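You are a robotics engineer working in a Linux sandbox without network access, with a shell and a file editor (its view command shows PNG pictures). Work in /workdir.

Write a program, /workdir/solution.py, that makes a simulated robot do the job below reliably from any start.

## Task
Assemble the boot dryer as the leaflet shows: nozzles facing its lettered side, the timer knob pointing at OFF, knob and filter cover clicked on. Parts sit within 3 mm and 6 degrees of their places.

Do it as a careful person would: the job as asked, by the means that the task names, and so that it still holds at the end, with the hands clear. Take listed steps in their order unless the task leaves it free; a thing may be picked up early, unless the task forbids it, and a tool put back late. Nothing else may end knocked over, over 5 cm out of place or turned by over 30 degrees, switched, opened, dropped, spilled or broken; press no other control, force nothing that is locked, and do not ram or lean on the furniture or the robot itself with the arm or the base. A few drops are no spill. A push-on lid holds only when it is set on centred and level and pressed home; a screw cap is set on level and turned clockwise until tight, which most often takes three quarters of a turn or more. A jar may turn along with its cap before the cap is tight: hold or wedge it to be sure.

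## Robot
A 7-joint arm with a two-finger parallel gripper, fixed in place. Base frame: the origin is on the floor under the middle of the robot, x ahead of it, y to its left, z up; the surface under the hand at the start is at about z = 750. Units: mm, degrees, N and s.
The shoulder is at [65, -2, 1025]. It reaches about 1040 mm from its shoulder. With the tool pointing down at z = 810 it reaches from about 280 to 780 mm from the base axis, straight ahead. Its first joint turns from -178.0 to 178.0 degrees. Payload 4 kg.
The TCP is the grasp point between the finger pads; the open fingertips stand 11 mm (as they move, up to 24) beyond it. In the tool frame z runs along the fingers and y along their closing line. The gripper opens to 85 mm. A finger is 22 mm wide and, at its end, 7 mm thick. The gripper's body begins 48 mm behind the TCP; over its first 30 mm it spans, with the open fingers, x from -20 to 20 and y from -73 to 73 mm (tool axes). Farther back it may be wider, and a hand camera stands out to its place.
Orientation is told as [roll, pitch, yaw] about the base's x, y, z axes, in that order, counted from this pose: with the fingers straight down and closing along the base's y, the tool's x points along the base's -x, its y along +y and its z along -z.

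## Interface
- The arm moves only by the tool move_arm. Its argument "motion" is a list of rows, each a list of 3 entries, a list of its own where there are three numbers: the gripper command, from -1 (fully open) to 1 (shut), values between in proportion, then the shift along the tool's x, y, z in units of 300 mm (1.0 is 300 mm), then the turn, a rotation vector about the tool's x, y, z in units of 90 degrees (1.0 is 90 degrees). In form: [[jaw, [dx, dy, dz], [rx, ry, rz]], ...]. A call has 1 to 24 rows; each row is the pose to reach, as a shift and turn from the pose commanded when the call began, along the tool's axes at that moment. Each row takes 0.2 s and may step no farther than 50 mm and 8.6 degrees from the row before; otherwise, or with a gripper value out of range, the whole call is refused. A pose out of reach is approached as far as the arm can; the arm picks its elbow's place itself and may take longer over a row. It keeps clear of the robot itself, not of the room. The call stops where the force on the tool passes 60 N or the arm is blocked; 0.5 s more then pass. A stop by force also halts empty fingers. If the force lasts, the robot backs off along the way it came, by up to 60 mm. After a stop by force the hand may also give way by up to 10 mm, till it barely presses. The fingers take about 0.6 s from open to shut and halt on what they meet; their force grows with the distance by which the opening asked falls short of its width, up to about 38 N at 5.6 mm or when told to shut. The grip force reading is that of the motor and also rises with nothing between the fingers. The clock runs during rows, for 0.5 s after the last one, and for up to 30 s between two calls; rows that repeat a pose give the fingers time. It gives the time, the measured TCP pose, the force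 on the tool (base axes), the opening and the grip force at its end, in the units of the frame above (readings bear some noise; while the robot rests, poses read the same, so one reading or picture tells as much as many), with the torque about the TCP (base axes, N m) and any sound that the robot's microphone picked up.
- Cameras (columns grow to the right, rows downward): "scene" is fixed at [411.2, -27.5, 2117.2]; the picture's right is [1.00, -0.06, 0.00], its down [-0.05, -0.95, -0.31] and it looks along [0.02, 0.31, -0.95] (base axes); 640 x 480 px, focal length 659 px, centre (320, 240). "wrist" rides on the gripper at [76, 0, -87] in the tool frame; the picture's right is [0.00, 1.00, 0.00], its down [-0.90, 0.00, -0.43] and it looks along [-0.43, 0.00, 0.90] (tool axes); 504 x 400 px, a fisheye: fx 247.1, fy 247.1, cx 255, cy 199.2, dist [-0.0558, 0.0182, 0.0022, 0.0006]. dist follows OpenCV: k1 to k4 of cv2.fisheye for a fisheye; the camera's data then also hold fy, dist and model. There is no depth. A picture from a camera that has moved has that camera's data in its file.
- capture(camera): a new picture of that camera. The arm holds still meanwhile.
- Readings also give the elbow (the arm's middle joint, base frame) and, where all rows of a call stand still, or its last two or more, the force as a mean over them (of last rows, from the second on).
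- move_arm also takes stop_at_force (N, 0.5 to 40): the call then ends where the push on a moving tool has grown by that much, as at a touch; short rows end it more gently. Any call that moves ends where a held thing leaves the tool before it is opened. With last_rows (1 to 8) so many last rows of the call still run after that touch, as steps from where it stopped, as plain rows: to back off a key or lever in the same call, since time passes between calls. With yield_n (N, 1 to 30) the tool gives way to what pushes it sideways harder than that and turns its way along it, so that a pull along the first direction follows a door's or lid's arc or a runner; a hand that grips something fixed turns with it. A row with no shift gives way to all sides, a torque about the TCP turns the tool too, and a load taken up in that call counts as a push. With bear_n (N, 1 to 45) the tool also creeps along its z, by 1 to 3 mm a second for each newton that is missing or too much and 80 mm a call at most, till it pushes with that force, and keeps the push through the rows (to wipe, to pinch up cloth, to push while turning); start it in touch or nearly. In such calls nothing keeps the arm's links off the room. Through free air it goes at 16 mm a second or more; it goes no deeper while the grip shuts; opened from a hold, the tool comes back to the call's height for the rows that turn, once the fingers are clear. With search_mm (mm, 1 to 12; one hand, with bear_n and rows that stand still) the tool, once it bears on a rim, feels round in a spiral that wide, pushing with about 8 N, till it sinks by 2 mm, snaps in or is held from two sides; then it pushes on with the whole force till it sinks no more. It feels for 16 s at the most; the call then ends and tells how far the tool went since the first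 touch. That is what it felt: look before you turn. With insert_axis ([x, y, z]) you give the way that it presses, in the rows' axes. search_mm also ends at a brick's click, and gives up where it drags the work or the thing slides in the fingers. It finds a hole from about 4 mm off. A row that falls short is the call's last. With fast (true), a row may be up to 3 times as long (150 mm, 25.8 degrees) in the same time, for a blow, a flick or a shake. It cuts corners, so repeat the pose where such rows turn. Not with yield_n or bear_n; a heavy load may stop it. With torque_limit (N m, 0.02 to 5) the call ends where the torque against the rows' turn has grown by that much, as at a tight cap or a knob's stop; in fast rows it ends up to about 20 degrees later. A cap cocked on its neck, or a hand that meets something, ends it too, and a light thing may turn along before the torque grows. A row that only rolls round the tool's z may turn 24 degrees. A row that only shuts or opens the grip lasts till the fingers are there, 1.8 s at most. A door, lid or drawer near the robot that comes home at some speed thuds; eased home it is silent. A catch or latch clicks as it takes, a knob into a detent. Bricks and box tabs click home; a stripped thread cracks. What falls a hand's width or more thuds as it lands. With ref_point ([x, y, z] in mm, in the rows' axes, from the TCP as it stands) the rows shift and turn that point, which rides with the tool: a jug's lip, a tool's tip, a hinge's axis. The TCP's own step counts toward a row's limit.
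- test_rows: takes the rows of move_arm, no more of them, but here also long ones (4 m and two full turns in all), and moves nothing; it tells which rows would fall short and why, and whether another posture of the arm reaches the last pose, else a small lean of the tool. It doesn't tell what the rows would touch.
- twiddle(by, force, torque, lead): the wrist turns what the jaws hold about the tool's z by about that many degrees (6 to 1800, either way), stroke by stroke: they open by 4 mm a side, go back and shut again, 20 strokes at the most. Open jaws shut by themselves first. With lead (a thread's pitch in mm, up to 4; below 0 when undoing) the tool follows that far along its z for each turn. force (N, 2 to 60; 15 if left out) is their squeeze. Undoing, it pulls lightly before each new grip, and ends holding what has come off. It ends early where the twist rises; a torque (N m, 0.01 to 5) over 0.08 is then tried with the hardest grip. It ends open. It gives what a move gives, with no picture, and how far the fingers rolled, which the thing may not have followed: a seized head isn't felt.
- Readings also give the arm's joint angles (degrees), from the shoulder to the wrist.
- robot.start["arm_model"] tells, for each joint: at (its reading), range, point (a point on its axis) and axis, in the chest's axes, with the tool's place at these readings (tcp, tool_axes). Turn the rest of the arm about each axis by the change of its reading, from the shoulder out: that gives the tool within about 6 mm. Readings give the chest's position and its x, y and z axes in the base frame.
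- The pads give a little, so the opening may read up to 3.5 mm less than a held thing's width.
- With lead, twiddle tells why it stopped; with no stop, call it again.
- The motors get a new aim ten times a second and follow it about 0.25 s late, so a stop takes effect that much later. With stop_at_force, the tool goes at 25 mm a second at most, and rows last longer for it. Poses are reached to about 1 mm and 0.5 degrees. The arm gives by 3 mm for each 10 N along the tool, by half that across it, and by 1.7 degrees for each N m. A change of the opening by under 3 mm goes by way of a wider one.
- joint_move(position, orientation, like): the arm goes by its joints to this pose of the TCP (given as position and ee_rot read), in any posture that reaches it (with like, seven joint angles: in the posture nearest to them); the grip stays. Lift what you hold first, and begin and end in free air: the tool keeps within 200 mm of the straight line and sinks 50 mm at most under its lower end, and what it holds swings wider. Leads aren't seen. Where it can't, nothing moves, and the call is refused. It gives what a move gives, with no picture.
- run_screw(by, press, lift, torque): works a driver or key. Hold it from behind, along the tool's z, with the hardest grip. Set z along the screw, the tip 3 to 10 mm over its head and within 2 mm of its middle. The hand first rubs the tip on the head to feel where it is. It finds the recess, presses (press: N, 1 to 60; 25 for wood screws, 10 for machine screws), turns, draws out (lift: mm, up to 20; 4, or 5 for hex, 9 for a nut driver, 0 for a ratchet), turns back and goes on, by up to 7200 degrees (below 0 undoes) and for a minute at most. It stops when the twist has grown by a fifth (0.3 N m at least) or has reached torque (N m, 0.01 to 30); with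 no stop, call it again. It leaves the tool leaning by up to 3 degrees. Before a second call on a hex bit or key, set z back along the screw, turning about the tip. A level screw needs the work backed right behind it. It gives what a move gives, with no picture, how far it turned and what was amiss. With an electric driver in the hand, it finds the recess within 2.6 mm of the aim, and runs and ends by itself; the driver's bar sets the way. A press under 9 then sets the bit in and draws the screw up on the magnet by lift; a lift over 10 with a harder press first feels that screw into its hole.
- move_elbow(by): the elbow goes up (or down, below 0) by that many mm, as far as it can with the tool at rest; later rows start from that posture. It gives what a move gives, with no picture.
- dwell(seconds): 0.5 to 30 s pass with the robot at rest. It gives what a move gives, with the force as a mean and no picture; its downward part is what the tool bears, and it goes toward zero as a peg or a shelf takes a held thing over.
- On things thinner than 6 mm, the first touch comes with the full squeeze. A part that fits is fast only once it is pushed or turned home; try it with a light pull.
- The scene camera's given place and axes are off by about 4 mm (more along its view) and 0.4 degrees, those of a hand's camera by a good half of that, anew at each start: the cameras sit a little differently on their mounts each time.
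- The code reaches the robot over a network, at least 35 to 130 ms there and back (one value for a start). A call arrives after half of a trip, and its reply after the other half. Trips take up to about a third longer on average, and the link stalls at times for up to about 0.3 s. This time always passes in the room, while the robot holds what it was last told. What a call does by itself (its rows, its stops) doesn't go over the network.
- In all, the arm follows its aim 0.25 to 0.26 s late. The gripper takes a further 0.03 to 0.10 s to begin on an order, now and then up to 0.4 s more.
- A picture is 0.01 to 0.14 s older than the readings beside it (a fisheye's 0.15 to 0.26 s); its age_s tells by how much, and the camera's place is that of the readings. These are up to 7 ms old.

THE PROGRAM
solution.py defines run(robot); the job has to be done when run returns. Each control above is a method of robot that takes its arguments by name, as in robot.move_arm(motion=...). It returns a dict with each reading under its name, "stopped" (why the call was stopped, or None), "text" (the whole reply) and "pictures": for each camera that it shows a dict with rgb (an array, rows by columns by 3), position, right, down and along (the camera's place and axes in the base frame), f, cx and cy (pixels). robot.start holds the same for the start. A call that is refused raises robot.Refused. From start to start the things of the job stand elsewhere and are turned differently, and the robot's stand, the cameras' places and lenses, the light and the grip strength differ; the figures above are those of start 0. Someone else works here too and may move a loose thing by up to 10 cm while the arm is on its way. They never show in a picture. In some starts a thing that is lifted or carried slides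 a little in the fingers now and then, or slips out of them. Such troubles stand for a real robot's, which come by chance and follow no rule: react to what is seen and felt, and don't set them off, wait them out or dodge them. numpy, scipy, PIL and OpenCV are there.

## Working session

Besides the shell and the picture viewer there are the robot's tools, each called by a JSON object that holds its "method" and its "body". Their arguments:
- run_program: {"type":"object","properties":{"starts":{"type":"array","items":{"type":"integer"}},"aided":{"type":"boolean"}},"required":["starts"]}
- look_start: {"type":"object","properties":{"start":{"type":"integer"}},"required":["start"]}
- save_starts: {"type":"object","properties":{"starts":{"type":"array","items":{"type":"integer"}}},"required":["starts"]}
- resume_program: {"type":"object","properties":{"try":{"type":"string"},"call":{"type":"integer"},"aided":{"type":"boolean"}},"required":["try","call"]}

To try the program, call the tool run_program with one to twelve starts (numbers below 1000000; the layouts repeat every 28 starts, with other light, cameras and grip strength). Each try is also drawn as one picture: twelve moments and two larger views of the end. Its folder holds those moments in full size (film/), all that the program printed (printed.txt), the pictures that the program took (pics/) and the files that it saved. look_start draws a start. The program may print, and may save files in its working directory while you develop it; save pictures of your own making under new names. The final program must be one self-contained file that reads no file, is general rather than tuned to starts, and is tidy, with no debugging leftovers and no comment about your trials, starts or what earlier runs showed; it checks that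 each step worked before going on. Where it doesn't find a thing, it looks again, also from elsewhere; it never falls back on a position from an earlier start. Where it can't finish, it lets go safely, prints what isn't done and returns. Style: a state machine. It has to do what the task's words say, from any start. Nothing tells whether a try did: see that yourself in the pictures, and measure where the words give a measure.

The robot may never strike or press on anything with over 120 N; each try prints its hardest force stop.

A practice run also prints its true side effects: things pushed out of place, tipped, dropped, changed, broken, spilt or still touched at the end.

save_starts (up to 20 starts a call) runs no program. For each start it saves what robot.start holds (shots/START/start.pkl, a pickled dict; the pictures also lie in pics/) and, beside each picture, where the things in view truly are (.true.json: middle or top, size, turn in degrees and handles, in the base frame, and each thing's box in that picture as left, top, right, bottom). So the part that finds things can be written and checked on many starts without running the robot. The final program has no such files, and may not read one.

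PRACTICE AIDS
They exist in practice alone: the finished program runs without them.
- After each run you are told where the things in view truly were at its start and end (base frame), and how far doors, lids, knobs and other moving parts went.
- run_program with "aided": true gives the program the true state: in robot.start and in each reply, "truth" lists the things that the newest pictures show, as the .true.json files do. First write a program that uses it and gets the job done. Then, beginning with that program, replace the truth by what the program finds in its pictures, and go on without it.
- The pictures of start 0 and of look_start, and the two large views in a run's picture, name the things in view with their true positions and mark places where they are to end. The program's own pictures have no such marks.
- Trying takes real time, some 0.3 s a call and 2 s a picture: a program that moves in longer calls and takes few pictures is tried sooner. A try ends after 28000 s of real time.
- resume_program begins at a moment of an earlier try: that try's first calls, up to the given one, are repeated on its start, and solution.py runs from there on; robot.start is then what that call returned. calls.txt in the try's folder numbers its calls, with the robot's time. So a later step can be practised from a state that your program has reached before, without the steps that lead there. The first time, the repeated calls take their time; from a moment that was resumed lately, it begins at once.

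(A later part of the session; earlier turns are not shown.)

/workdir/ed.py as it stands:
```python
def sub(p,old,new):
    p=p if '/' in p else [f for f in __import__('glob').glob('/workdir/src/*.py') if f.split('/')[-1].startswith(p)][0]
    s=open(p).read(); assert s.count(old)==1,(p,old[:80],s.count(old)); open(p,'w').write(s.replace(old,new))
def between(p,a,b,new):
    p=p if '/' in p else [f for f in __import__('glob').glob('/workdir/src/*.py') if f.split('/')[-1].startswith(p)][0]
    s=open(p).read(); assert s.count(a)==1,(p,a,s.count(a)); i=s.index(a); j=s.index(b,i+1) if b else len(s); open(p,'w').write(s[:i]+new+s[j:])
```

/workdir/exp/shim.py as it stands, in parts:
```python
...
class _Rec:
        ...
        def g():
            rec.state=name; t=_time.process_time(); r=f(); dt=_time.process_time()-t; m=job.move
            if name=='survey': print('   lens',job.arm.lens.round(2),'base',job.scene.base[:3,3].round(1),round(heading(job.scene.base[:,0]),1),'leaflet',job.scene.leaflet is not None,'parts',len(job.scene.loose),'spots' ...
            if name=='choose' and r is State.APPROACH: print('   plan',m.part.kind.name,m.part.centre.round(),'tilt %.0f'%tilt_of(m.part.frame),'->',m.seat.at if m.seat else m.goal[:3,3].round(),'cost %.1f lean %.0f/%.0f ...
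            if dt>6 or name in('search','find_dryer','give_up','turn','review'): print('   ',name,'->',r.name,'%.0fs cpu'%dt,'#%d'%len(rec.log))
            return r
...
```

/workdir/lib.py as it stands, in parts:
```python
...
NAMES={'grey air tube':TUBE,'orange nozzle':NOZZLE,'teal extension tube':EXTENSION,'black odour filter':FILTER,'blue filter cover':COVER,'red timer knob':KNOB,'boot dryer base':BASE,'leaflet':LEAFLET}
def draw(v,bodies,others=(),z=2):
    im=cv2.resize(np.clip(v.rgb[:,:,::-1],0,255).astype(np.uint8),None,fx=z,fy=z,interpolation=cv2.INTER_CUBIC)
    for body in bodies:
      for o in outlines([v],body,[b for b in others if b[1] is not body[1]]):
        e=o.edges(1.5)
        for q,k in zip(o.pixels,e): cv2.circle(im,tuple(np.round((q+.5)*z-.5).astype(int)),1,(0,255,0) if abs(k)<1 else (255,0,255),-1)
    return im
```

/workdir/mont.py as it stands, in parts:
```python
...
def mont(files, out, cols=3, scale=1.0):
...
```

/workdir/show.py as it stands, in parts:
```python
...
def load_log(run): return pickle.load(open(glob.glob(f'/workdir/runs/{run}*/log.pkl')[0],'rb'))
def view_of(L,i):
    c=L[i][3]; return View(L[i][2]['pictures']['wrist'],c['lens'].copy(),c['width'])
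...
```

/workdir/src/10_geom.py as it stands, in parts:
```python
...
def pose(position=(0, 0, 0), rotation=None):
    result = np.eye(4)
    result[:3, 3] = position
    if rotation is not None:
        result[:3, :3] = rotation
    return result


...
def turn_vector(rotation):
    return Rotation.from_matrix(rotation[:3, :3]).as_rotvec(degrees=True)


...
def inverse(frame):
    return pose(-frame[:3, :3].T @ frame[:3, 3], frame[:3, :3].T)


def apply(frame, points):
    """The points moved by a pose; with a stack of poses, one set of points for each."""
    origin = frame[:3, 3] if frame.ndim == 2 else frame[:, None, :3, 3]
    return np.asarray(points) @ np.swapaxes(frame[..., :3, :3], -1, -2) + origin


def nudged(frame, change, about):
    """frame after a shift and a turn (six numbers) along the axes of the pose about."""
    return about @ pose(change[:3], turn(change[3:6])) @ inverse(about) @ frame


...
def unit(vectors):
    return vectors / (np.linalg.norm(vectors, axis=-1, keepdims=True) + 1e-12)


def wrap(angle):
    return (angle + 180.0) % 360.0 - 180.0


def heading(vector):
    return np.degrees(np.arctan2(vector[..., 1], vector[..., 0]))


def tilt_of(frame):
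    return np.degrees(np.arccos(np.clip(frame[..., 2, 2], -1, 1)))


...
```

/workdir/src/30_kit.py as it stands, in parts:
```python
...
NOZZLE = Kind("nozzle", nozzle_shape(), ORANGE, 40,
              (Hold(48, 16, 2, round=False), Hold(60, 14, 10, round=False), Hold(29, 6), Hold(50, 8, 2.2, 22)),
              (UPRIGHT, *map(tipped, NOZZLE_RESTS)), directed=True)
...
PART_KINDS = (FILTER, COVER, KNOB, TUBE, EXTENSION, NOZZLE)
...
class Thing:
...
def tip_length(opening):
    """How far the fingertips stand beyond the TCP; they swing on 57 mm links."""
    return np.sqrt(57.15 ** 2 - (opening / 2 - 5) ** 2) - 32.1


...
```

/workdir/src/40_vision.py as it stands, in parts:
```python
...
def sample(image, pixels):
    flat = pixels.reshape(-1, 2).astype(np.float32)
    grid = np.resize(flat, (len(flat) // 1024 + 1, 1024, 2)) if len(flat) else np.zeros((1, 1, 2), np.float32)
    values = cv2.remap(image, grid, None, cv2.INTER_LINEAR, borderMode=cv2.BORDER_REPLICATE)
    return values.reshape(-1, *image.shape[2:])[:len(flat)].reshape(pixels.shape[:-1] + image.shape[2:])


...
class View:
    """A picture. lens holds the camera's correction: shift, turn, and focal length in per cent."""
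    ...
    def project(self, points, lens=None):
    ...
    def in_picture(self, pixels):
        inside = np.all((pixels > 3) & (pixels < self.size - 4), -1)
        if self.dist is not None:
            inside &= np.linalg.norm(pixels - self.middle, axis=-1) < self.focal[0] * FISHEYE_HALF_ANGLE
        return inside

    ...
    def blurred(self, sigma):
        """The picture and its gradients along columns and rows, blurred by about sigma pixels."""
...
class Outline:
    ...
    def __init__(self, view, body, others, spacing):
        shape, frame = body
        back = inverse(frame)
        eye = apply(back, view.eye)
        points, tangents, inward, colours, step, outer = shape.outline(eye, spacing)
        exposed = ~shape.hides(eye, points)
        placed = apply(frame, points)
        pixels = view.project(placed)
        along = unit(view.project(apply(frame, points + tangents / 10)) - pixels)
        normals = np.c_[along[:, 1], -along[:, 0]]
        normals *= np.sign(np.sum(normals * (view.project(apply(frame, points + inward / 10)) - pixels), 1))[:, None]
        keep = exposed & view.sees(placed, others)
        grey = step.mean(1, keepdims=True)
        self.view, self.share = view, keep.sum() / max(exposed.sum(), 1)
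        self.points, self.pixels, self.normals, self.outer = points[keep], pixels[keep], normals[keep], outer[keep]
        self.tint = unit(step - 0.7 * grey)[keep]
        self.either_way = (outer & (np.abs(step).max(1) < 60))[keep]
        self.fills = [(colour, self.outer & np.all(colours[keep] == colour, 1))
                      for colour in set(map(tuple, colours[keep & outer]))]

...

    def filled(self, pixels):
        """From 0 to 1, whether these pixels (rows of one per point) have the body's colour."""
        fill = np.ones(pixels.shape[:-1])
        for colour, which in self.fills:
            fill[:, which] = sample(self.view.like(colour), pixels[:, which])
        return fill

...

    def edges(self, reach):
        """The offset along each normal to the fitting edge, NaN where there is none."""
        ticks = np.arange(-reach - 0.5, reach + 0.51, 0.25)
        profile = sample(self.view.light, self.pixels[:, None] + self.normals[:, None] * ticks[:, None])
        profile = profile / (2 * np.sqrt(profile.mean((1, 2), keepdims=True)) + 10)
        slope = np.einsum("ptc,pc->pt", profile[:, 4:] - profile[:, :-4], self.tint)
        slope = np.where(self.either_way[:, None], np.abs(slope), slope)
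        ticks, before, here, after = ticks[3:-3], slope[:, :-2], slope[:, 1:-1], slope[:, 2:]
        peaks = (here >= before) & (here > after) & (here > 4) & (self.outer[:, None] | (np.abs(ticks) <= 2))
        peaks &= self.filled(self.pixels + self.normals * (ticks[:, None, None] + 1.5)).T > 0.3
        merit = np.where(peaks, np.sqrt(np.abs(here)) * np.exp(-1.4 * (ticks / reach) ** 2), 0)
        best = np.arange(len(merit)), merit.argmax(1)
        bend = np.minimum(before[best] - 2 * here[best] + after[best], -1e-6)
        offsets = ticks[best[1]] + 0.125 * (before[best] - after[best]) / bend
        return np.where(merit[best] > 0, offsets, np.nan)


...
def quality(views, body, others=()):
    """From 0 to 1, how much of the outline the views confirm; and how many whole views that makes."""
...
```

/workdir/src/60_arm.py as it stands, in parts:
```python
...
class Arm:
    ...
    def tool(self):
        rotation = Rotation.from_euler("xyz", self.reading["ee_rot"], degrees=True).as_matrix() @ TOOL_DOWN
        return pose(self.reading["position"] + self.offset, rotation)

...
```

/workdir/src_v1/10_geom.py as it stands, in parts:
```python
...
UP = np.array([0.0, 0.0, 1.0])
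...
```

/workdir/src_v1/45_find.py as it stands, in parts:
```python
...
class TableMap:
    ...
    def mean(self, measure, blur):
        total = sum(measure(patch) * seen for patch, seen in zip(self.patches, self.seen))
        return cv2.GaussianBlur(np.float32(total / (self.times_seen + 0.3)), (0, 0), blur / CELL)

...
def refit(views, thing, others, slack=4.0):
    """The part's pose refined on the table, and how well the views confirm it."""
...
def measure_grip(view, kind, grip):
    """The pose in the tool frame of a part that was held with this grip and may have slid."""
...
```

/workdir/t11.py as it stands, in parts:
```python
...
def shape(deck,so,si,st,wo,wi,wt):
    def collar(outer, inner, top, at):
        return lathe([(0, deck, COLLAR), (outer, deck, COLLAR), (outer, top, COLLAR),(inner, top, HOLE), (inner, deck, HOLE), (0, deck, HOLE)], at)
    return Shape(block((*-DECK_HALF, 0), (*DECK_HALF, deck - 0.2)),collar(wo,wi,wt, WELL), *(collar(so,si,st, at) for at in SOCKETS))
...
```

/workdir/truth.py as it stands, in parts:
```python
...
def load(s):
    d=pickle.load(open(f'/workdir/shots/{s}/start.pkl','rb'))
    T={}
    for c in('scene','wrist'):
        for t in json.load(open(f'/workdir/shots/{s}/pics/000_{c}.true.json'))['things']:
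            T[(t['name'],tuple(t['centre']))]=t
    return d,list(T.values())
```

```bash
cd /workdir && cat mkdata.py show.py lib.py t12.py ed.py det.sh; ls runs; du -sh runs; df -h . | tail -1
```

```text
# compact data: per transfer the approach/grasp/held/align pictures with a fresh calibration
from show import *
out=[]
for run in sys.argv[2:]:
    L=load_log(run); idx=[i for i,e in enumerate(L) if e[0]=='capture' and e[3]['state']=='survey']
    T=[t for i in idx for t in L[i][2]['truth'] if 'dryer base' in t['name']][0]; b0=L[idx[-1]][3]['base']
    lens=np.zeros(7); V=[View(L[i][2]['pictures']['wrist'],lens,L[i][3]['width']) for i in idx]
    b=fit(V,(BASE.shape,b0),b0,[20,20,10,0,0,10],reaches=(5,3,2,1.5,1.5),lens_slack=[3,3,3,.4,.4,.4,.5]); db=b[:3,3]-[*T['centre'][:2],750]
    caps=[i for i,e in enumerate(L) if e[0]=='capture']
    for n,(a,g) in enumerate(zip(caps,caps[1:])):
        if L[g][3]['state']=='grasp' and not L[g][3]['holding']:
            m=L[g][3]['move']; k=PART_KINDS[m['kind']]; held=list(itertools.takewhile(lambda i:L[i][3]['holding'],caps[n+2:]))
            if not held: continue
            def tr(i,f):
                T=[t for t in L[i][2]['truth'] if NAMES.get(t['name']) is k]
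                return min(T,key=lambda t:np.linalg.norm(f[:3,3]-t['centre'])) if T else None
            out.append(dict(run=run,kind=m['kind'],lens=lens,db=db,frame=m['frame'],grip=L[held[0]][3]['move']['grip'],idx=[a,g]+held,
                pics=[(L[i][2]['pictures']['wrist'],L[i][3]['width']) for i in [a,g]+held],truth=[tr(i,m['frame']) for i in (a,g)]+[tr(i,view_of(L,i).tool@L[i][3]['move']['grip']) for i in held]))
pickle.dump(out,open(sys.argv[1],'wb')); print(len(out))
from lib import *
def load_log(run): return pickle.load(open(glob.glob(f'/workdir/runs/{run}*/log.pkl')[0],'rb'))
def view_of(L,i):
    c=L[i][3]; return View(L[i][2]['pictures']['wrist'],c['lens'].copy(),c['width'])
def scene_at(L,i):
    c=L[i][3]; sc=Scene(c['base'],c['leaflet'],[Thing(PART_KINDS[k],f) for k,f in c['loose']],[SEATS[k] for k in c['filled']]); return sc
if __name__=='__main__':
    L=load_log(sys.argv[1]); ims=[]; raw='raw' in sys.argv; crop='crop' in sys.argv
    for i in [int(a) for a in sys.argv[2:] if a.isdigit()]:
        while L[i][0]!='capture': i-=1
        v=view_of(L,i); c=L[i][3]; sc=scene_at(L,i); B=[]
        if c['base'] is not None and not raw:
            m=c['move']; B=[b for b in sc.bodies() if not(c['holding'] and np.array_equal(b[1],m['frame']))]
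            if c['holding']: B.append((PART_KINDS[m['kind']].shape,v.tool@m['grip']))
        im=draw(v,B,B); im=im[150:760,260:760] if crop else cv2.resize(im,None,fx=.6,fy=.6,interpolation=cv2.INTER_AREA)
        cv2.putText(im,f"{i} {c['state']}",(5,20),0,.7,(0,255,255),2); ims.append(im)
    mont(ims,'/workdir/v/a.png',min(len(ims),4 if crop else 3),.9 if crop else 1)
import glob,pickle,time,sys
for f in sorted(glob.glob('/workdir/src/[1-7]*.py')): exec(compile(open(f).read(),f,'exec'))
from mont import mont
NAMES={'grey air tube':TUBE,'orange nozzle':NOZZLE,'teal extension tube':EXTENSION,'black odour filter':FILTER,'blue filter cover':COVER,'red timer knob':KNOB,'boot dryer base':BASE,'leaflet':LEAFLET}
def draw(v,bodies,others=(),z=2):
    im=cv2.resize(np.clip(v.rgb[:,:,::-1],0,255).astype(np.uint8),None,fx=z,fy=z,interpolation=cv2.INTER_CUBIC)
    for body in bodies:
      for o in outlines([v],body,[b for b in others if b[1] is not body[1]]):
        e=o.edges(1.5)
        for q,k in zip(o.pixels,e): cv2.circle(im,tuple(np.round((q+.5)*z-.5).astype(int)),1,(0,255,0) if abs(k)<1 else (255,0,255),-1)
    return im
from show import *
np.set_printoptions(suppress=True,linewidth=200,precision=2)
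D=pickle.load(open('d1.pkl','rb'))
def puck(r,h,c,colour,cb=0): return Shape(lathe([(0,0,colour),(r-cb,0,colour),(r,cb+1e-3,colour),(r,h-c,colour),(r-c,h,colour),(0,h,colour)]))
def test(kind,S,label):
    R=[]
    for d in [d for d in D if PART_KINDS[d['kind']] is kind and d['frame'][2,3]<755][:8]:
        V=[View(p,d['lens'],w) for p,w in d['pics'][:2]]; f=d['frame'].copy(); f[2,3]=750+d['db'][2]; c=pose(apply(f,S.centre)); sp=8*(kind is NOZZLE)
        f1=fit(V,(S,f),c,[4,4,0,0,0,sp]); f2=fit(V,(S,f1),c,[4,4,4,0,0,sp]); O=outlines(V,(S,f1)); e=np.concatenate([o.edges(1.5) for o in O]); out=np.concatenate([o.outer for o in O])
        x=unit(V[1].tool[:3,0]*(1,1,0)); R.append([(apply(f1,(0,-9.5*(sp>0),0))-d['truth'][1]['centre']-d['db'])@x,f2[2,3]-f[2,3],np.nanmean(e[out]),np.nanmedian(np.abs(e)),np.mean(np.isnan(e))])
    print(kind.name,label,'ex,dz,mean,med,miss',np.mean(R,0),flush=True)
if __name__=='__main__':
  for P in ((16,18,.8),(16,18,1.5),(16,17,1),(15.7,18,1),(16,17.5,1.5),(16,18,2)): test(KNOB,puck(*P,RED),P)
  for P in ((28.5,24,.8),(28.5,24,1.5),(28.3,24,1.5),(28.5,24,2.5)): test(COVER,puck(*P,BLUE),P)
  for P in ((20,34,.8),(20,34,0.2)): test(FILTER,puck(*P,BLACK),P)
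  for k in (TUBE,EXTENSION,NOZZLE): test(k,k.shape,'')
  for dz in (1,2): test(NOZZLE,Shape(*[[(p+[0,0,dz*(p[0,2]>20)],c) for p,c in l] for l in NOZZLE.shape.lofts]),dz)
def sub(p,old,new):
    p=p if '/' in p else [f for f in __import__('glob').glob('/workdir/src/*.py') if f.split('/')[-1].startswith(p)][0]
    s=open(p).read(); assert s.count(old)==1,(p,old[:80],s.count(old)); open(p,'w').write(s.replace(old,new))
def between(p,a,b,new):
    p=p if '/' in p else [f for f in __import__('glob').glob('/workdir/src/*.py') if f.split('/')[-1].startswith(p)][0]
    s=open(p).read(); assert s.count(a)==1,(p,a,s.count(a)); i=s.index(a); j=s.index(b,i+1) if b else len(s); open(p,'w').write(s[:i]+new+s[j:])
#!/bin/bash
for d in $(ls -d runs/$1*); do echo "== $d"; grep -v -E "^   plan .* tilt 0 -> \(|touch \[.* -?[0-2]\.[0-9 ]?\]$|survey ->|review ->|is assembled|^   lens .*True parts 13|lower  s[0-9]+ .*(snap|touch)|b8 .*sank" $d/details.txt | cut -c1-170 | uniq | head -${2:-25}; done
003_start1
004_start0
005_start0
006_start0
007_start0
008_start1
009_start0
010_start21
010_start5
011_start12
011_start17
011_start2
011_start24
011_start27
011_start43
011_start48
011_start9
012_start0
013_start2
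014_start2
015_start2
016_start1
016_start3
016_start4
016_start5
016_start6
016_start7
017_start0
017_start10
017_start11
017_start12
017_start13
017_start14
017_start15
017_start16
017_start17
017_start18
017_start8
017_start9
2.1G	runs
/dev/vda        252G  3.8G   78G   5% /
```

```bash
cd /workdir && cat > mk2.py <<'EOF'
# in-hand samples: reference picture after the grasp + later pictures with truth
from show import *
out=[]
for run in sys.argv[2:]:
    L=load_log(run); caps=[i for i,e in enumerate(L) if e[0]=='capture']; ref=None
    for i in caps:
        c=L[i][3]
        if not c['holding']: ref=None; continue
        m=c['move']; k=PART_KINDS[m['kind']]; v=view_of(L,i)
        T=[t for t in L[i][2]['truth'] if NAMES.get(t['name']) is k]
        if not T: continue
        t=min(T,key=lambda t:np.linalg.norm(v.tool[:3,3]-t['centre']))
        s=dict(run=run,i=i,state=c['state'],kind=m['kind'],lens=c['lens'],width=c['width'],pic=L[i][2]['pictures']['wrist'],truth=t,grip=m['grip'],base=c['base'],filled=c['filled'],seat=m['seat'])
        if ref is None: ref=s; s['later']=[]; out.append(s)
        elif c['state']=='align': ref['later'].append(s)
pickle.dump(out,open(sys.argv[1],'wb')); print(len(out))
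EOF
python mk2.py d2.pkl $(ls runs | grep -E '^01[67]') && cat > t15.py <<'EOF'
from show import *
np.set_printoptions(suppress=True,linewidth=200,precision=1)
D=pickle.load(open(sys.argv[1],'rb'))
def inhand(s):
    v=View(s['pic'],s['lens'],s['width']); t=s['truth']; return apply(inverse(v.tool),t['centre']),v
S=[]
for n,d in enumerate(D):
    c0,v0=inhand(d)
    for m,s in enumerate(d['later']):
        c,v=inhand(s); k=PART_KINDS[d['kind']]
        dt=tilt_of(v.tool@d['grip'])-s['truth']['tilt']
        if np.linalg.norm(c-c0)>1.5 or abs(dt)>2: print(n,m,d['run'],d['i'],s['i'],k.name,c-c0,'tilt %.1f/%.1f'%(tilt_of(v.tool@d['grip']),s['truth']['tilt']),'w',d['width'],s['width'])
        else: S.append(np.r_[c-c0,dt])
print(len(S),np.std(S,0).round(2),np.abs(S).max(0)); print(D[0]['truth'])
EOF
python t15.py d2.pkl
```

```text
215
10 0 016_start1 248 252 nozzle [ 0.6 -2.6  0.7] tilt 0.2/0.0 w 40.8 40.8
11 0 016_start1 268 275 nozzle [ 0.5  1.7 -0.1] tilt 0.2/0.0 w 41.9 41.9
23 0 016_start3 245 253 nozzle [-1.3 -1.9  0.5] tilt 0.1/0.0 w 41.0 41.0
24 0 016_start3 270 277 nozzle [1.7 1.6 0.7] tilt 0.3/0.0 w 41.6 41.6
28 0 016_start4 105 111 timer knob [1.8 0.6 0.3] tilt 0.2/0.0 w 32.2 31.3
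35 0 016_start4 240 247 extension tube [ 2.6  1.1 -0. ] tilt 0.2/0.0 w 37.6 37.6
37 0 016_start4 282 289 nozzle [0.7 1.9 0.2] tilt 0.2/0.0 w 41.1 41.1
40 0 016_start4 346 353 nozzle [-1.1  1.6 -0. ] tilt 0.2/0.0 w 41.6 41.6
50 0 016_start5 220 227 nozzle [-1.9 -2.2  0.6] tilt 0.4/0.0 w 41.3 41.3
51 0 016_start5 242 249 nozzle [-2.3 -1.2 -0. ] tilt 0.1/0.0 w 41.1 41.1
52 0 016_start5 266 273 nozzle [-1.2  1.2  0.2] tilt 0.1/0.0 w 41.6 41.6
63 0 016_start6 217 224 nozzle [-1.7 -1.9  0.6] tilt 0.1/0.0 w 41.3 41.3
64 0 016_start6 242 250 nozzle [-1.3 -1.4  0.5] tilt 0.3/0.0 w 41.3 41.3
66 0 016_start6 284 291 nozzle [-1.7 -0.9 -0.2] tilt 0.3/0.0 w 41.2 41.2
68 0 016_start7 62 68 filter cover [-1.5 -0.3 -0.7] tilt 0.3/0.0 w 57.0 57.0
69 0 016_start7 90 97 timer knob [-0.4  2.7  0.6] tilt 0.2/0.0 w 30.8 30.8
70 0 016_start7 114 120 air tube [0.4 0.9 2.1] tilt 0.5/1.0 w 37.1 36.7
81 0 017_start0 81 87 filter cover [ 0.1 -0.  -4.5] tilt 0.2/1.0 w 56.4 56.0
81 1 017_start0 81 89 filter cover [-0.9 -0.1 -5. ] tilt 0.3/1.0 w 56.4 56.0
85 0 017_start0 207 213 air tube [-0.2 -0.5  8. ] tilt 0.1/0.0 w 37.5 37.5
85 1 017_start0 207 215 air tube [-0.5 -0.2  7.1] tilt 0.4/1.0 w 37.5 37.5
87 0 017_start10 42 50 odour filter [1.7 2.  0.2] tilt 0.3/0.0 w 39.8 39.8
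91 0 017_start11 102 110 timer knob [0.7 2.3 0.6] tilt 0.2/0.0 w 32.1 32.1
98 0 017_start11 262 268 nozzle [0.9 0.9 0.7] tilt 0.5/0.0 w 41.2 41.2
99 0 017_start11 282 289 nozzle [0.  2.3 0.8] tilt 0.1/0.0 w 40.8 41.0
100 0 017_start11 304 311 nozzle [ 0.5  0.9 -2.5] tilt 0.4/1.0 w 41.3 41.1
102 0 017_start12 58 64 odour filter [-0.2  1.9 -0.1] tilt 0.0/0.0 w 39.5 39.5
109 0 017_start12 216 222 extension tube [-2.2  1.  -0.3] tilt 0.4/0.0 w 37.6 37.6
113 0 017_start12 297 304 nozzle [-0.8 -1.4  0.5] tilt 0.0/0.0 w 41.8 41.8
119 0 017_start13 118 124 air tube [-1.5 -0.4 -0.2] tilt 0.4/1.0 w 38.3 38.3
125 0 017_start13 233 240 nozzle [-2.1 -2.4  0.7] tilt 0.1/0.0 w 41.0 41.0
126 0 017_start13 254 261 nozzle [-1.3 -2.6  0.1] tilt 0.2/0.0 w 41.1 41.1
127 0 017_start13 276 284 nozzle [ 1.2 -3.2  0.3] tilt 0.5/1.0 w 41.1 41.1
128 0 017_start14 42 48 odour filter [-1.7 -0.1 -0.1] tilt 0.1/0.0 w 39.4 39.4
130 1 017_start14 89 97 timer knob [0.8 1.3 0.2] tilt 0.1/0.0 w 31.0 31.0
135 0 017_start14 203 209 extension tube [1.4 0.5 0.3] tilt 0.2/0.0 w 38.0 38.0
137 0 017_start14 245 252 nozzle [ 0.7 -2.2  0. ] tilt 0.1/0.0 w 41.1 41.1
137 1 017_start14 245 254 nozzle [ 0.7 -2.  -0.3] tilt 0.1/0.0 w 41.1 41.1
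138 0 017_start14 270 277 nozzle [ 2.3 -1.2  0.3] tilt 0.1/0.0 w 41.5 41.5
140 0 017_start14 311 315 nozzle [-1.6  1.7 -0.1] tilt 0.2/0.0 w 40.8 40.8
140 1 017_start14 311 317 nozzle [-1.6  1.1  0. ] tilt 0.2/0.0 w 40.8 40.8
141 0 017_start14 333 339 nozzle [-1.5  0.3 -0.1] tilt 0.2/0.0 w 41.3 41.3
148 0 017_start15 161 167 air tube [ 1.1  1.1 -0.3] tilt 0.2/0.0 w 37.7 37.2
153 0 017_start15 262 268 nozzle [-1.2 -0.9  0.5] tilt 0.2/1.0 w 41.4 41.4
154 0 017_start15 281 288 nozzle [-2.  -0.5  0. ] tilt 0.4/0.0 w 41.3 41.3
155 0 017_start15 303 310 nozzle [-1.8  1.   0.3] tilt 0.2/0.0 w 41.2 41.2
162 0 017_start16 137 143 air tube [ 0.7 -1.  17.2] tilt 0.2/1.0 w 36.7 36.7
162 1 017_start16 137 145 air tube [ 0.3 -0.5 17.3] tilt 0.4/1.0 w 36.7 36.7
166 0 017_start16 215 222 nozzle [ 1.8 -1.   0.2] tilt 0.2/1.0 w 41.3 41.3
167 0 017_start16 235 242 nozzle [-6.8 -0.2 10.4] tilt 0.1/15.0 w 41.4 41.0
167 1 017_start16 235 244 nozzle [-6.8 -0.8 11. ] tilt 0.3/15.0 w 41.4 41.0
167 2 017_start16 235 250 nozzle [-3.4 -0.4 11.9] tilt 0.1/6.0 w 41.4 40.2
169 0 017_start16 276 283 nozzle [ 1.  -2.4 -0.1] tilt 0.3/0.0 w 41.1 41.1
174 0 017_start17 103 109 air tube [-0.1 -1.5  0.3] tilt 0.3/0.0 w 37.5 37.5
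177 0 017_start17 170 177 air tube [-0.5  1.5 -0.4] tilt 0.3/0.0 w 36.6 36.6
182 1 017_start17 284 293 nozzle [-1.5  0.  -0.4] tilt 0.1/0.0 w 41.7 41.7
186 0 017_start18 86 93 timer knob [-1.6  1.2  0.7] tilt 0.3/0.0 w 30.8 30.8
186 1 017_start18 86 95 timer knob [-2.2  1.2  0.6] tilt 0.3/0.0 w 30.8 30.8
189 0 017_start18 152 158 air tube [-0.8  0.1  8.5] tilt 0.2/0.0 w 37.6 37.1
189 1 017_start18 152 160 air tube [-0.3  0.3  8.8] tilt 0.4/1.0 w 37.6 37.1
191 0 017_start18 213 219 extension tube [ 0.2  1.6 -0.4] tilt 0.2/0.0 w 37.8 37.8
197 0 017_start18 336 340 nozzle [-1.1  1.5  0.1] tilt 88.0/88.0 w 36.7 36.3
197 1 017_start18 336 342 nozzle [-1.5  1.5 -0.2] tilt 88.0/88.0 w 36.7 36.3
198 0 017_start18 356 360 nozzle [-0.9  1.7 -0.1] tilt 0.1/4.0 w 37.8 37.8
199 0 017_start18 375 382 nozzle [ 2.3  0.7 -0.1] tilt 0.4/0.0 w 41.2 41.2
202 0 017_start8 84 89 timer knob [-2.1 -0.3 -1.1] tilt 0.1/0.0 w 31.0 31.0
205 0 017_start9 83 90 timer knob [1.4 0.4 0.7] tilt 0.4/1.0 w 30.8 30.8
214 0 017_start9 300 308 nozzle [1.5 0.2 0.3] tilt 0.1/0.0 w 41.0 41.0
176 [0.6 0.6 0.3 0.3] [1.4 1.3 1.  0.9]
{'name': 'black odour filter', 'centre': [246.0, 351.0, 767.0], 'size': [40.0, 40.0, 34.0], 'yaw': 10.0, 'tilt': 0, 'foot_top_z': [750.0, 784.0]}
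```

```bash
cd /workdir && cat > t16.py <<'EOF'
from show import *
D=pickle.load(open(sys.argv[1],'rb')); ims=[]
for a in sys.argv[2:]:
    n,m=map(int,a.split(':')); d=D[n]
    for s in (d,d['later'][m]):
        v=View(s['pic'],s['lens'],s['width']); im=np.clip(v.rgb[:,:,::-1],0,255).astype(np.uint8)[110:390,130:380]
        im=cv2.resize(im,None,fx=1.5,fy=1.5,interpolation=cv2.INTER_CUBIC); cv2.putText(im,a,(5,20),0,.7,(0,255,255),2); ims.append(im)
mont(ims,'/workdir/v/a.png',4,1)
EOF
python t16.py d2.pkl 81:0 85:0 162:0 167:0 28:0 87:0
```

```text
(no output)
```

View /workdir/v/a.png

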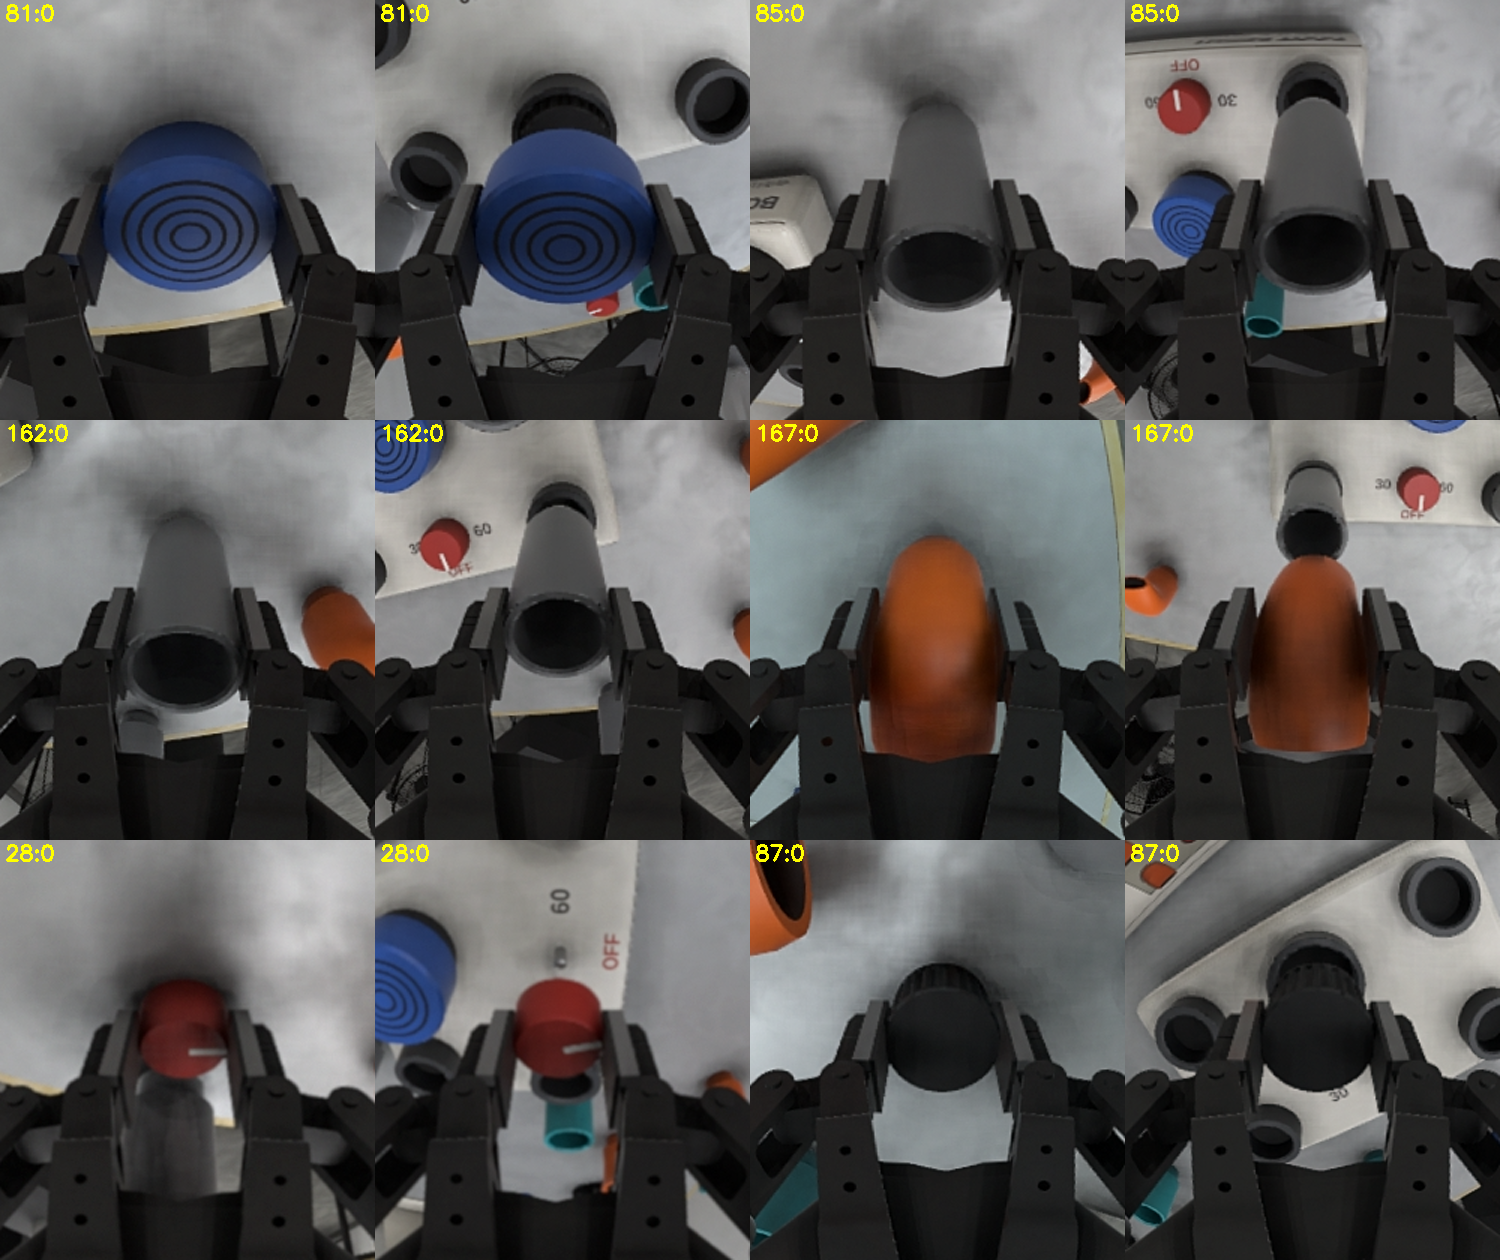

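```bash
cd /workdir && cat > t17.py <<'EOF'
# in-hand measure: unchanged samples, optionally with a falsified prior
from show import *
np.set_printoptions(suppress=True,linewidth=200,precision=1)
exec(open('mg.py').read())
D=pickle.load(open(sys.argv[1],'rb')); mode=sys.argv[2]; kinds=[int(c) for c in sys.argv[3]]; rng=np.random.default_rng(0)
SLID={81,85,162,167,189,198,100,70} if sys.argv[1]=='d2.pkl' else set()
for ki in kinds:
    k=PART_KINDS[ki]; R=[]; t0=time.time(); bad=[]
    for n,d in [(n,d) for n,d in enumerate(D) if d['kind']==ki and d['later'] and (n in SLID)==(mode=='real')][:int(sys.argv[4]) if len(sys.argv)>4 else 99]:
        s=d['later'][0]; v=View(s['pic'],s['lens'],s['width']); v0=View(d['pic'],d['lens'],d['width']); g=d['grip']; prior=g
        pads=pose((0,0,tip_length(k.width)-12))
        if mode=='slid': prior=nudged(g,[rng.uniform(-7,7),0,rng.uniform(-15,5)*(1 if ki>2 else .4),0,rng.uniform(-15,15)*(rng.random()<.5)*(1 if ki>2 else .5),0],pads)
        e,sc=measure_grip(v,k,prior)[:2]
        err=(v.tool@e)[:3,3]-(v.tool@g)[:3,3]; et=v.tool[:3,:3].T@err; ang=turn_vector(e[:3,:3]@g[:3,:3].T)
        R.append([*et,*ang,sc])
        if mode=='real':
            cen=(0,-9.5,41.5) if k is NOZZLE else k.shape.centre; tr=apply(inverse(v.tool),s['truth']['centre'])-apply(inverse(v0.tool),d['truth']['centre'])
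            print(n,k.name,'true',tr,s['truth']['tilt'],'est',apply(e,cen)-apply(g,cen),ang,'%.2f'%sc)
        elif np.hypot(*err[:2])>2.5 or abs(err[2])>4 or abs(ang[1])>4: bad.append(n); print('   ',n,et,ang,'%.2f'%sc)
    if R and mode!='real': R=np.array(R); print(k.name,len(R),'bad',len(bad),'median',np.median(R,0).round(2),'mad',(1.5*np.median(np.abs(R-np.median(R,0)),0)).round(2),'minq %.2f'%R[:,-1].min(),'%.1fs'%((time.time()-t0)/len(R)),flush=True)
EOF
echo > mg.py; export OMP_NUM_THREADS=1; (timeout 500 python t17.py d2.pkl same 0123 20 > o1 &  timeout 500 python t17.py d2.pkl same 45 25 > o2; wait); cat o1 o2; python t17.py d2.pkl real 012345
```

```text
    171 [ 9.1 -0.  -8.1] [-0.1  0.2  0. ] 0.46
odour filter 18 bad 1 median [-0.1  0.1 -0.1 -0.   0.2 -0.   0.5] mad [0.6 0.2 0.9 0.1 0.1 0.  0. ] minq 0.38 0.1s
filter cover 17 bad 0 median [-0.1  0.   0.  -0.1 -0.1  0.   0.4] mad [0.4 0.1 0.4 0.3 0.2 0.  0.1] minq 0.29 0.1s
    15 [ 2.4  0.7 -3.8] [-0.3 -0.1  0. ] 0.49
    28 [ 2.3  0.3 -3.6] [-0.2 -0.1 -0. ] 0.48
timer knob 17 bad 2 median [ 0.   0.1 -0.4  0.  -0.1  0.   0.5] mad [0.5 0.2 0.9 0.3 0.1 0.  0.1] minq 0.37 0.0s
air tube 20 bad 0 median [ 0.3  0.1  0.1  0.1  0.1 -0.   0.8] mad [0.4 0.3 0.5 0.2 0.3 0.  0. ] minq 0.65 0.1s
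    74 [-14.7   1.2  -2.2] [ -1.  -11.    0.1] 0.40
    75 [-12.2   0.4  -1.9] [ -0.  -10.3   0. ] 0.27
    96 [-3.5 -0.2  0.8] [-0.1 -2.6 -0. ] 0.22
    135 [-4.1  0.  -1.9] [-0.1 -4.   0. ] 0.18
    164 [-13.9  -0.3  -1.6] [  0.3 -11.4  -0. ] 0.34
    178 [-14.3  -0.1  -2. ] [  0.2 -11.4  -0. ] 0.29
extension tube 25 bad 6 median [-1.1  0.1  0.2  0.1 -0.7  0.   0.3] mad [1.  0.4 1.1 0.3 0.7 0.  0.1] minq 0.16 0.1s
nozzle 25 bad 0 median [-0.1  0.3  0.7 -0.1 -1.1 -0.2  0.6] mad [0.6 0.5 0.8 0.3 0.5 0.4 0.1] minq 0.45 0.1s
81 filter cover true [ 0.1 -0.  -4.5] 1 est [-0.7 -0.1 -5.3] [-0.8 -0.4  0. ] 0.39
70 air tube true [0.4 0.9 2.1] 1 est [-0.3  0.1  1.8] [ 0.   0.9 -0. ] 0.71
85 air tube true [-0.2 -0.5  8. ] 0 est [-0.7 -0.1  9. ] [ 0.2 -0.1 -0. ] 0.73
162 air tube true [ 0.7 -1.  17.2] 1 est [-0.2 -0.  18.1] [ 0.6  0.2 -0. ] 0.79
189 air tube true [-0.8  0.1  8.5] 0 est [-0.9  0.3 10.1] [ 0.3 -0.1 -0. ] 0.79
100 nozzle true [ 0.5  0.9 -2.5] 1 est [-0.6 -0.7 -1. ] [ 0.4 -0.5 -0.3] 0.48
167 nozzle true [-6.8 -0.2 10.4] 15 est [-7.6  1.1 11.2] [ -1.9 -16.4  -1.4] 0.48
198 nozzle true [-0.9  1.7 -0.1] 4 est [-0.3 -0.8 -0.3] [-0.4 -0.3  2.7] 0.48
```

```bash
cd /workdir && cat > t16.py <<'EOF'
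from show import *
exec(open('mg.py').read())
D=pickle.load(open(sys.argv[1],'rb')); ims=[]
for a in sys.argv[2:]:
    d=D[int(a)]; s=d['later'][0]; k=PART_KINDS[d['kind']]
    v=View(s['pic'],s['lens'],s['width']); im=draw(v,[(k.shape,v.tool@d['grip'])],z=3)[360:1080,540:990]
    cv2.putText(im,a,(5,20),0,.7,(0,255,255),2); ims.append(im)
mont(ims,'/workdir/v/a.png',4,.85)
EOF
python t16.py d2.pkl 74 96 15 171
```

```text
(no output)
```

View /workdir/v/a.png

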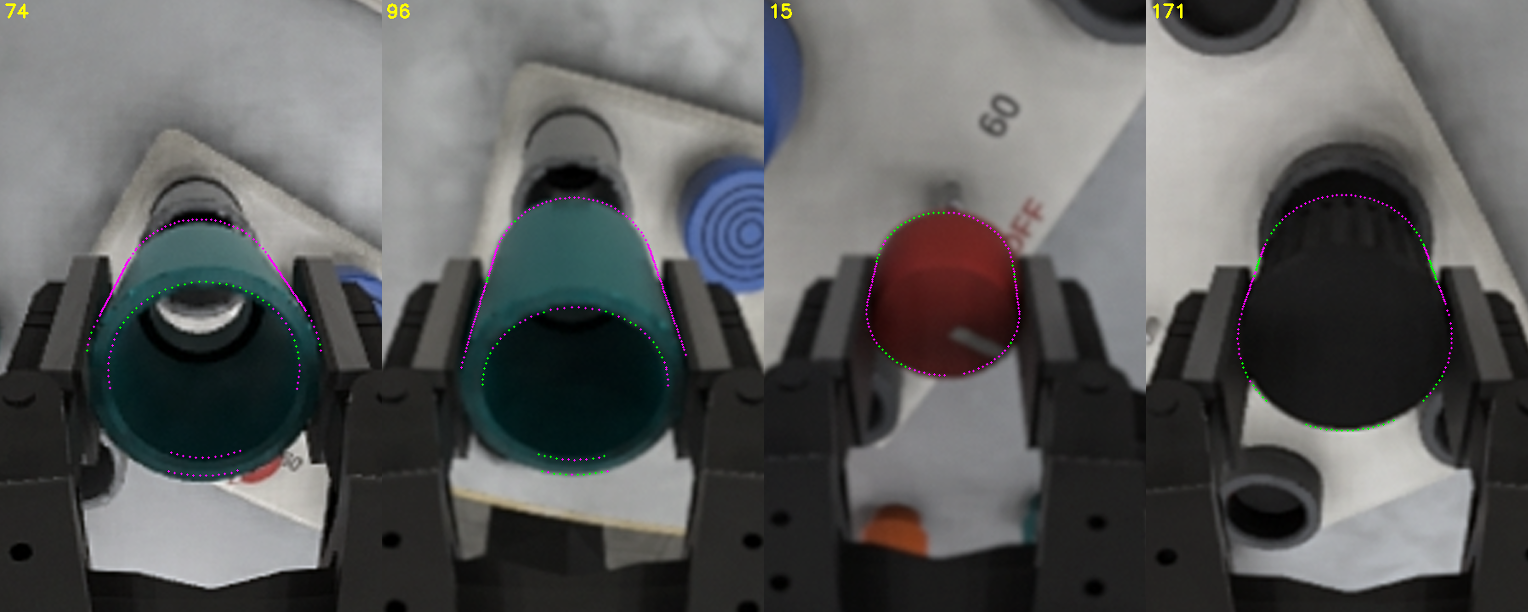

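```bash
cd /workdir && cat > t18.py <<'EOF'
# table accuracy at approach+grasp pictures, from a falsified prior
from show import *
np.set_printoptions(suppress=True,linewidth=200,precision=2)
D=pickle.load(open('d1.pkl','rb')); rng=np.random.default_rng(1)
for kind in PART_KINDS:
    R=[]
    for d in [d for d in D if PART_KINDS[d['kind']] is kind and d['frame'][2,3]<755 and tilt_of(d['frame'])<1][:14]:
        V=[View(p,d['lens'],w) for p,w in d['pics'][:2]]; f=d['frame'].copy(); f[2,3]=750+d['db'][2]; f[:2,3]+=rng.normal(0,1,2)
        for W in (V[:1],V):
            f1,q,_=refit(W,Thing(kind,f),[]); e=apply(f1,(0,-9.5*(kind is NOZZLE),0))-d['truth'][1]['centre']-d['db']; x=unit(V[1].tool[:3,0]*(1,1,0))
            R.append([e@x,e@np.cross(UP,x),wrap(heading(f1[:,0])-d['truth'][1]['yaw'])*(kind is NOZZLE),q])
    R=np.array(R); print(kind.name,len(R),'1v',R[::2].mean(0),R[::2].std(0),'2v',R[1::2].mean(0),R[1::2].std(0),'minq %.2f'%R[:,3].min(),flush=True)
EOF
export OMP_NUM_THREADS=1; python t18.py; cp src/40_vision.py /tmp/40_old.py
python - <<'EOF'
from ed import *
sub('40','''        self.either_way = (outer & (np.abs(step).max(1) < 60))[keep]
''','''        self.either_way = (outer & (colours.max(1) > 80) & (colours.min(1) < 200))[keep]
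''')
between('40','    def filled(self','    def edges(self','''    def filled(self, pixels, inward):
        """From 0 to 1, whether the body's colour begins at these pixels (rows of one per point)."""
        fill = np.ones(pixels.shape[:-1])
        for colour, which in self.fills:
            like, step = self.view.like(colour), self.normals[which] * inward
            fill[:, which] = sample(like, pixels[:, which] + step)
            if np.ptp(colour):
                fill[:, which] *= 1 - 0.7 * sample(like, pixels[:, which] - 2 * step)
        return fill

    def contrast(self, slopes):
        """The strength of colour slopes along the normals. Only dark things are surely darker than the backdrop."""
        return np.where(self.either_way, np.linalg.norm(slopes, axis=-1), np.sum(slopes * self.tint, -1))

    def agreement(self, frames, blur):
        """For each pose and point, from 0 to 1, how well the picture shows the expected edge."""
        pixels = self.view.project(apply(frames, self.points))
        gx, gy = (sample(image, pixels) for image in self.view.blurred(blur)[1:])
        nx, ny = self.normals.T[..., None]
        across, along = np.maximum(self.contrast(gx * nx + gy * ny), 0), self.contrast(gx * ny - gy * nx)
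        fill = self.filled(pixels, 1.3 + blur)
        return across ** 2 / (across ** 2 + along ** 2 + 30) * fill * self.view.in_picture(pixels)

''')
between('40','        slope = np.einsum("ptc','        merit = np.where','''        slope = self.contrast(np.swapaxes(profile[:, 4:] - profile[:, :-4], 0, 1)).T
        ticks, before, here, after = ticks[3:-3], slope[:, :-2], slope[:, 1:-1], slope[:, 2:]
        peaks = (here >= before) & (here > after) & (here > 4) & (self.outer[:, None] | (np.abs(ticks) <= 2))
        peaks &= self.filled(self.pixels + self.normals * ticks[:, None, None], 1.5).T > 0.25
''')
EOF
python t18.py; (timeout 500 python t17.py d2.pkl same 0123 20 > o1 &  timeout 500 python t17.py d2.pkl same 45 25 > o2; wait); cat o1 o2; python t17.py d2.pkl real 012345
```

```text
odour filter 14 1v [-0.38 -0.05  0.    0.98] [0.31 0.46 0.   0.01] 2v [-0.47 -0.05  0.    0.97] [0.34 0.47 0.   0.01] minq 0.94
filter cover 14 1v [-0.5  -0.23  0.    0.79] [0.38 0.24 0.   0.09] 2v [-0.5  -0.34  0.    0.74] [0.4  0.27 0.   0.05] minq 0.65
timer knob 14 1v [-0.23 -0.37  0.    0.89] [0.39 0.37 0.   0.03] 2v [-0.27 -0.48  0.    0.81] [0.36 0.36 0.   0.04] minq 0.75
air tube 28 1v [-0.11 -0.22  0.    0.75] [0.36 0.49 0.   0.07] 2v [-0.05 -0.19  0.    0.75] [0.31 0.51 0.   0.07] minq 0.59
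extension tube 28 1v [-0.18 -0.1   0.    0.54] [0.45 0.7  0.   0.11] 2v [-0.04 -0.16  0.    0.42] [0.4  0.79 0.   0.12] minq 0.20
nozzle 28 1v [ 0.07 -0.17 -0.06  0.87] [0.62 0.59 0.34 0.05] 2v [ 0.11 -0.23 -0.13  0.76] [0.59 0.61 0.28 0.06] minq 0.62
odour filter 14 1v [-0.38 -0.05  0.    0.98] [0.31 0.46 0.   0.01] 2v [-0.47 -0.05  0.    0.97] [0.34 0.47 0.   0.01] minq 0.94
filter cover 14 1v [-0.81 -0.05  0.    0.73] [0.64 0.39 0.   0.18] 2v [-0.85 -0.21  0.    0.73] [0.64 0.4  0.   0.19] minq 0.29
timer knob 14 1v [-0.22 -0.36  0.    0.91] [0.37 0.36 0.   0.02] 2v [-0.53 -0.71  0.    0.75] [0.81 0.79 0.   0.2 ] minq 0.26
air tube 28 1v [-0.12 -0.21  0.    0.75] [0.36 0.49 0.   0.07] 2v [-0.05 -0.19  0.    0.75] [0.31 0.51 0.   0.07] minq 0.59
extension tube 28 1v [-0.26 -0.13  0.    0.59] [0.41 0.67 0.   0.08] 2v [-0.14 -0.15  0.    0.47] [0.39 0.8  0.   0.1 ] minq 0.26
nozzle 28 1v [ 0.06 -0.2  -0.12  0.87] [0.66 0.57 0.33 0.05] 2v [-0.17 -0.29 -0.1   0.73] [0.88 0.61 0.98 0.13] minq 0.39
    171 [ 9.1 -0.  -8.1] [-0.1  0.2 -0. ] 0.46
odour filter 18 bad 1 median [-0.1  0.1 -0.1  0.   0.2  0.   0.5] mad [0.5 0.2 0.9 0.2 0.1 0.  0. ] minq 0.38 0.0s
filter cover 17 bad 0 median [-0.1  0.  -0.   0.1  0.1  0.   0.7] mad [0.4 0.1 0.5 0.4 0.1 0.  0. ] minq 0.61 0.1s
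    28 [ 2.3  0.3 -3.9] [-0.1 -0.3  0. ] 0.64
timer knob 17 bad 1 median [-0.2  0.1  0.1 -0.  -0.   0.   0.6] mad [0.4 0.1 0.6 0.1 0.1 0.  0.1] minq 0.48 0.0s
air tube 20 bad 0 median [ 0.4  0.1  0.2  0.1  0.1 -0.   0.8] mad [0.4 0.3 0.6 0.2 0.2 0.  0. ] minq 0.66 0.1s
    74 [-15.   -0.1  -3.7] [  0.4 -12.4  -0. ] 0.48
    75 [-11.6   0.4  -2.7] [ -0.  -10.5   0. ] 0.39
    135 [-13.4   0.1  -2.6] [  0.1 -10.9  -0. ] 0.40
extension tube 25 bad 3 median [-0.6  0.   0.2  0.1 -0.3 -0.   0.5] mad [0.8 0.2 0.8 0.1 0.4 0.  0.1] minq 0.30 0.1s
nozzle 25 bad 0 median [ 0.6  0.2 -0.2 -0.1  0.7 -0.2  0.6] mad [0.8 0.6 0.4 0.4 1.5 0.6 0.1] minq 0.51 0.1s
81 filter cover true [ 0.1 -0.  -4.5] 1 est [-1.5  0.  -3.3] [ 0.1  0.3 -0. ] 0.49
70 air tube true [0.4 0.9 2.1] 1 est [-0.3  0.1  1.9] [ 0.   0.9 -0. ] 0.72
85 air tube true [-0.2 -0.5  8. ] 0 est [-0.7 -0.1  9. ] [ 0.2 -0.1 -0. ] 0.74
162 air tube true [ 0.7 -1.  17.2] 1 est [-0.3 -0.  18.1] [ 0.6  0.2 -0. ] 0.77
189 air tube true [-0.8  0.1  8.5] 0 est [-0.9  0.3 10. ] [ 0.3 -0.2 -0. ] 0.80
100 nozzle true [ 0.5  0.9 -2.5] 1 est [ 0.2 -0.6  2.9] [ 0.4 -4.6 -1.4] 0.56
167 nozzle true [-6.8 -0.2 10.4] 15 est [-15.7  -0.9  25.2] [ -2.  -14.3   1.6] 0.44
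198 nozzle true [-0.9  1.7 -0.1] 4 est [-0.8 -1.1  2.6] [0.2 3.6 3.6] 0.57
```

```bash
cd /workdir && cat > t16.py <<'EOF'
from show import *
exec(open('mg.py').read())
D=pickle.load(open(sys.argv[1],'rb')); ims=[]; ms=[]
for a in sys.argv[2:]:
    d=D[int(a)]; s=d['later'][0]; k=PART_KINDS[d['kind']]
    v=View(s['pic'],s['lens'],s['width']); e=measure_grip(v,k,d['grip'])[0]
    im=draw(v,[(k.shape,v.tool@e)],z=3)[420:1170,540:990]
    cv2.putText(im,a+' %.2f %.2f'%(quality([v],(k.shape,v.tool@d['grip']))[0],quality([v],(k.shape,v.tool@e))[0]),(5,20),0,.7,(0,255,255),2); ims.append(im)
    ms.append(cv2.cvtColor(cv2.resize(np.uint8(255*v.like(k.colour)),None,fx=3,fy=3)[420:1170,540:990],cv2.COLOR_GRAY2BGR))
mont(ims+ms,'/workdir/v/a.png',len(ims),.65)
EOF
python t16.py d2.pkl 74 75 135 167 100
```

```text
(no output)
```

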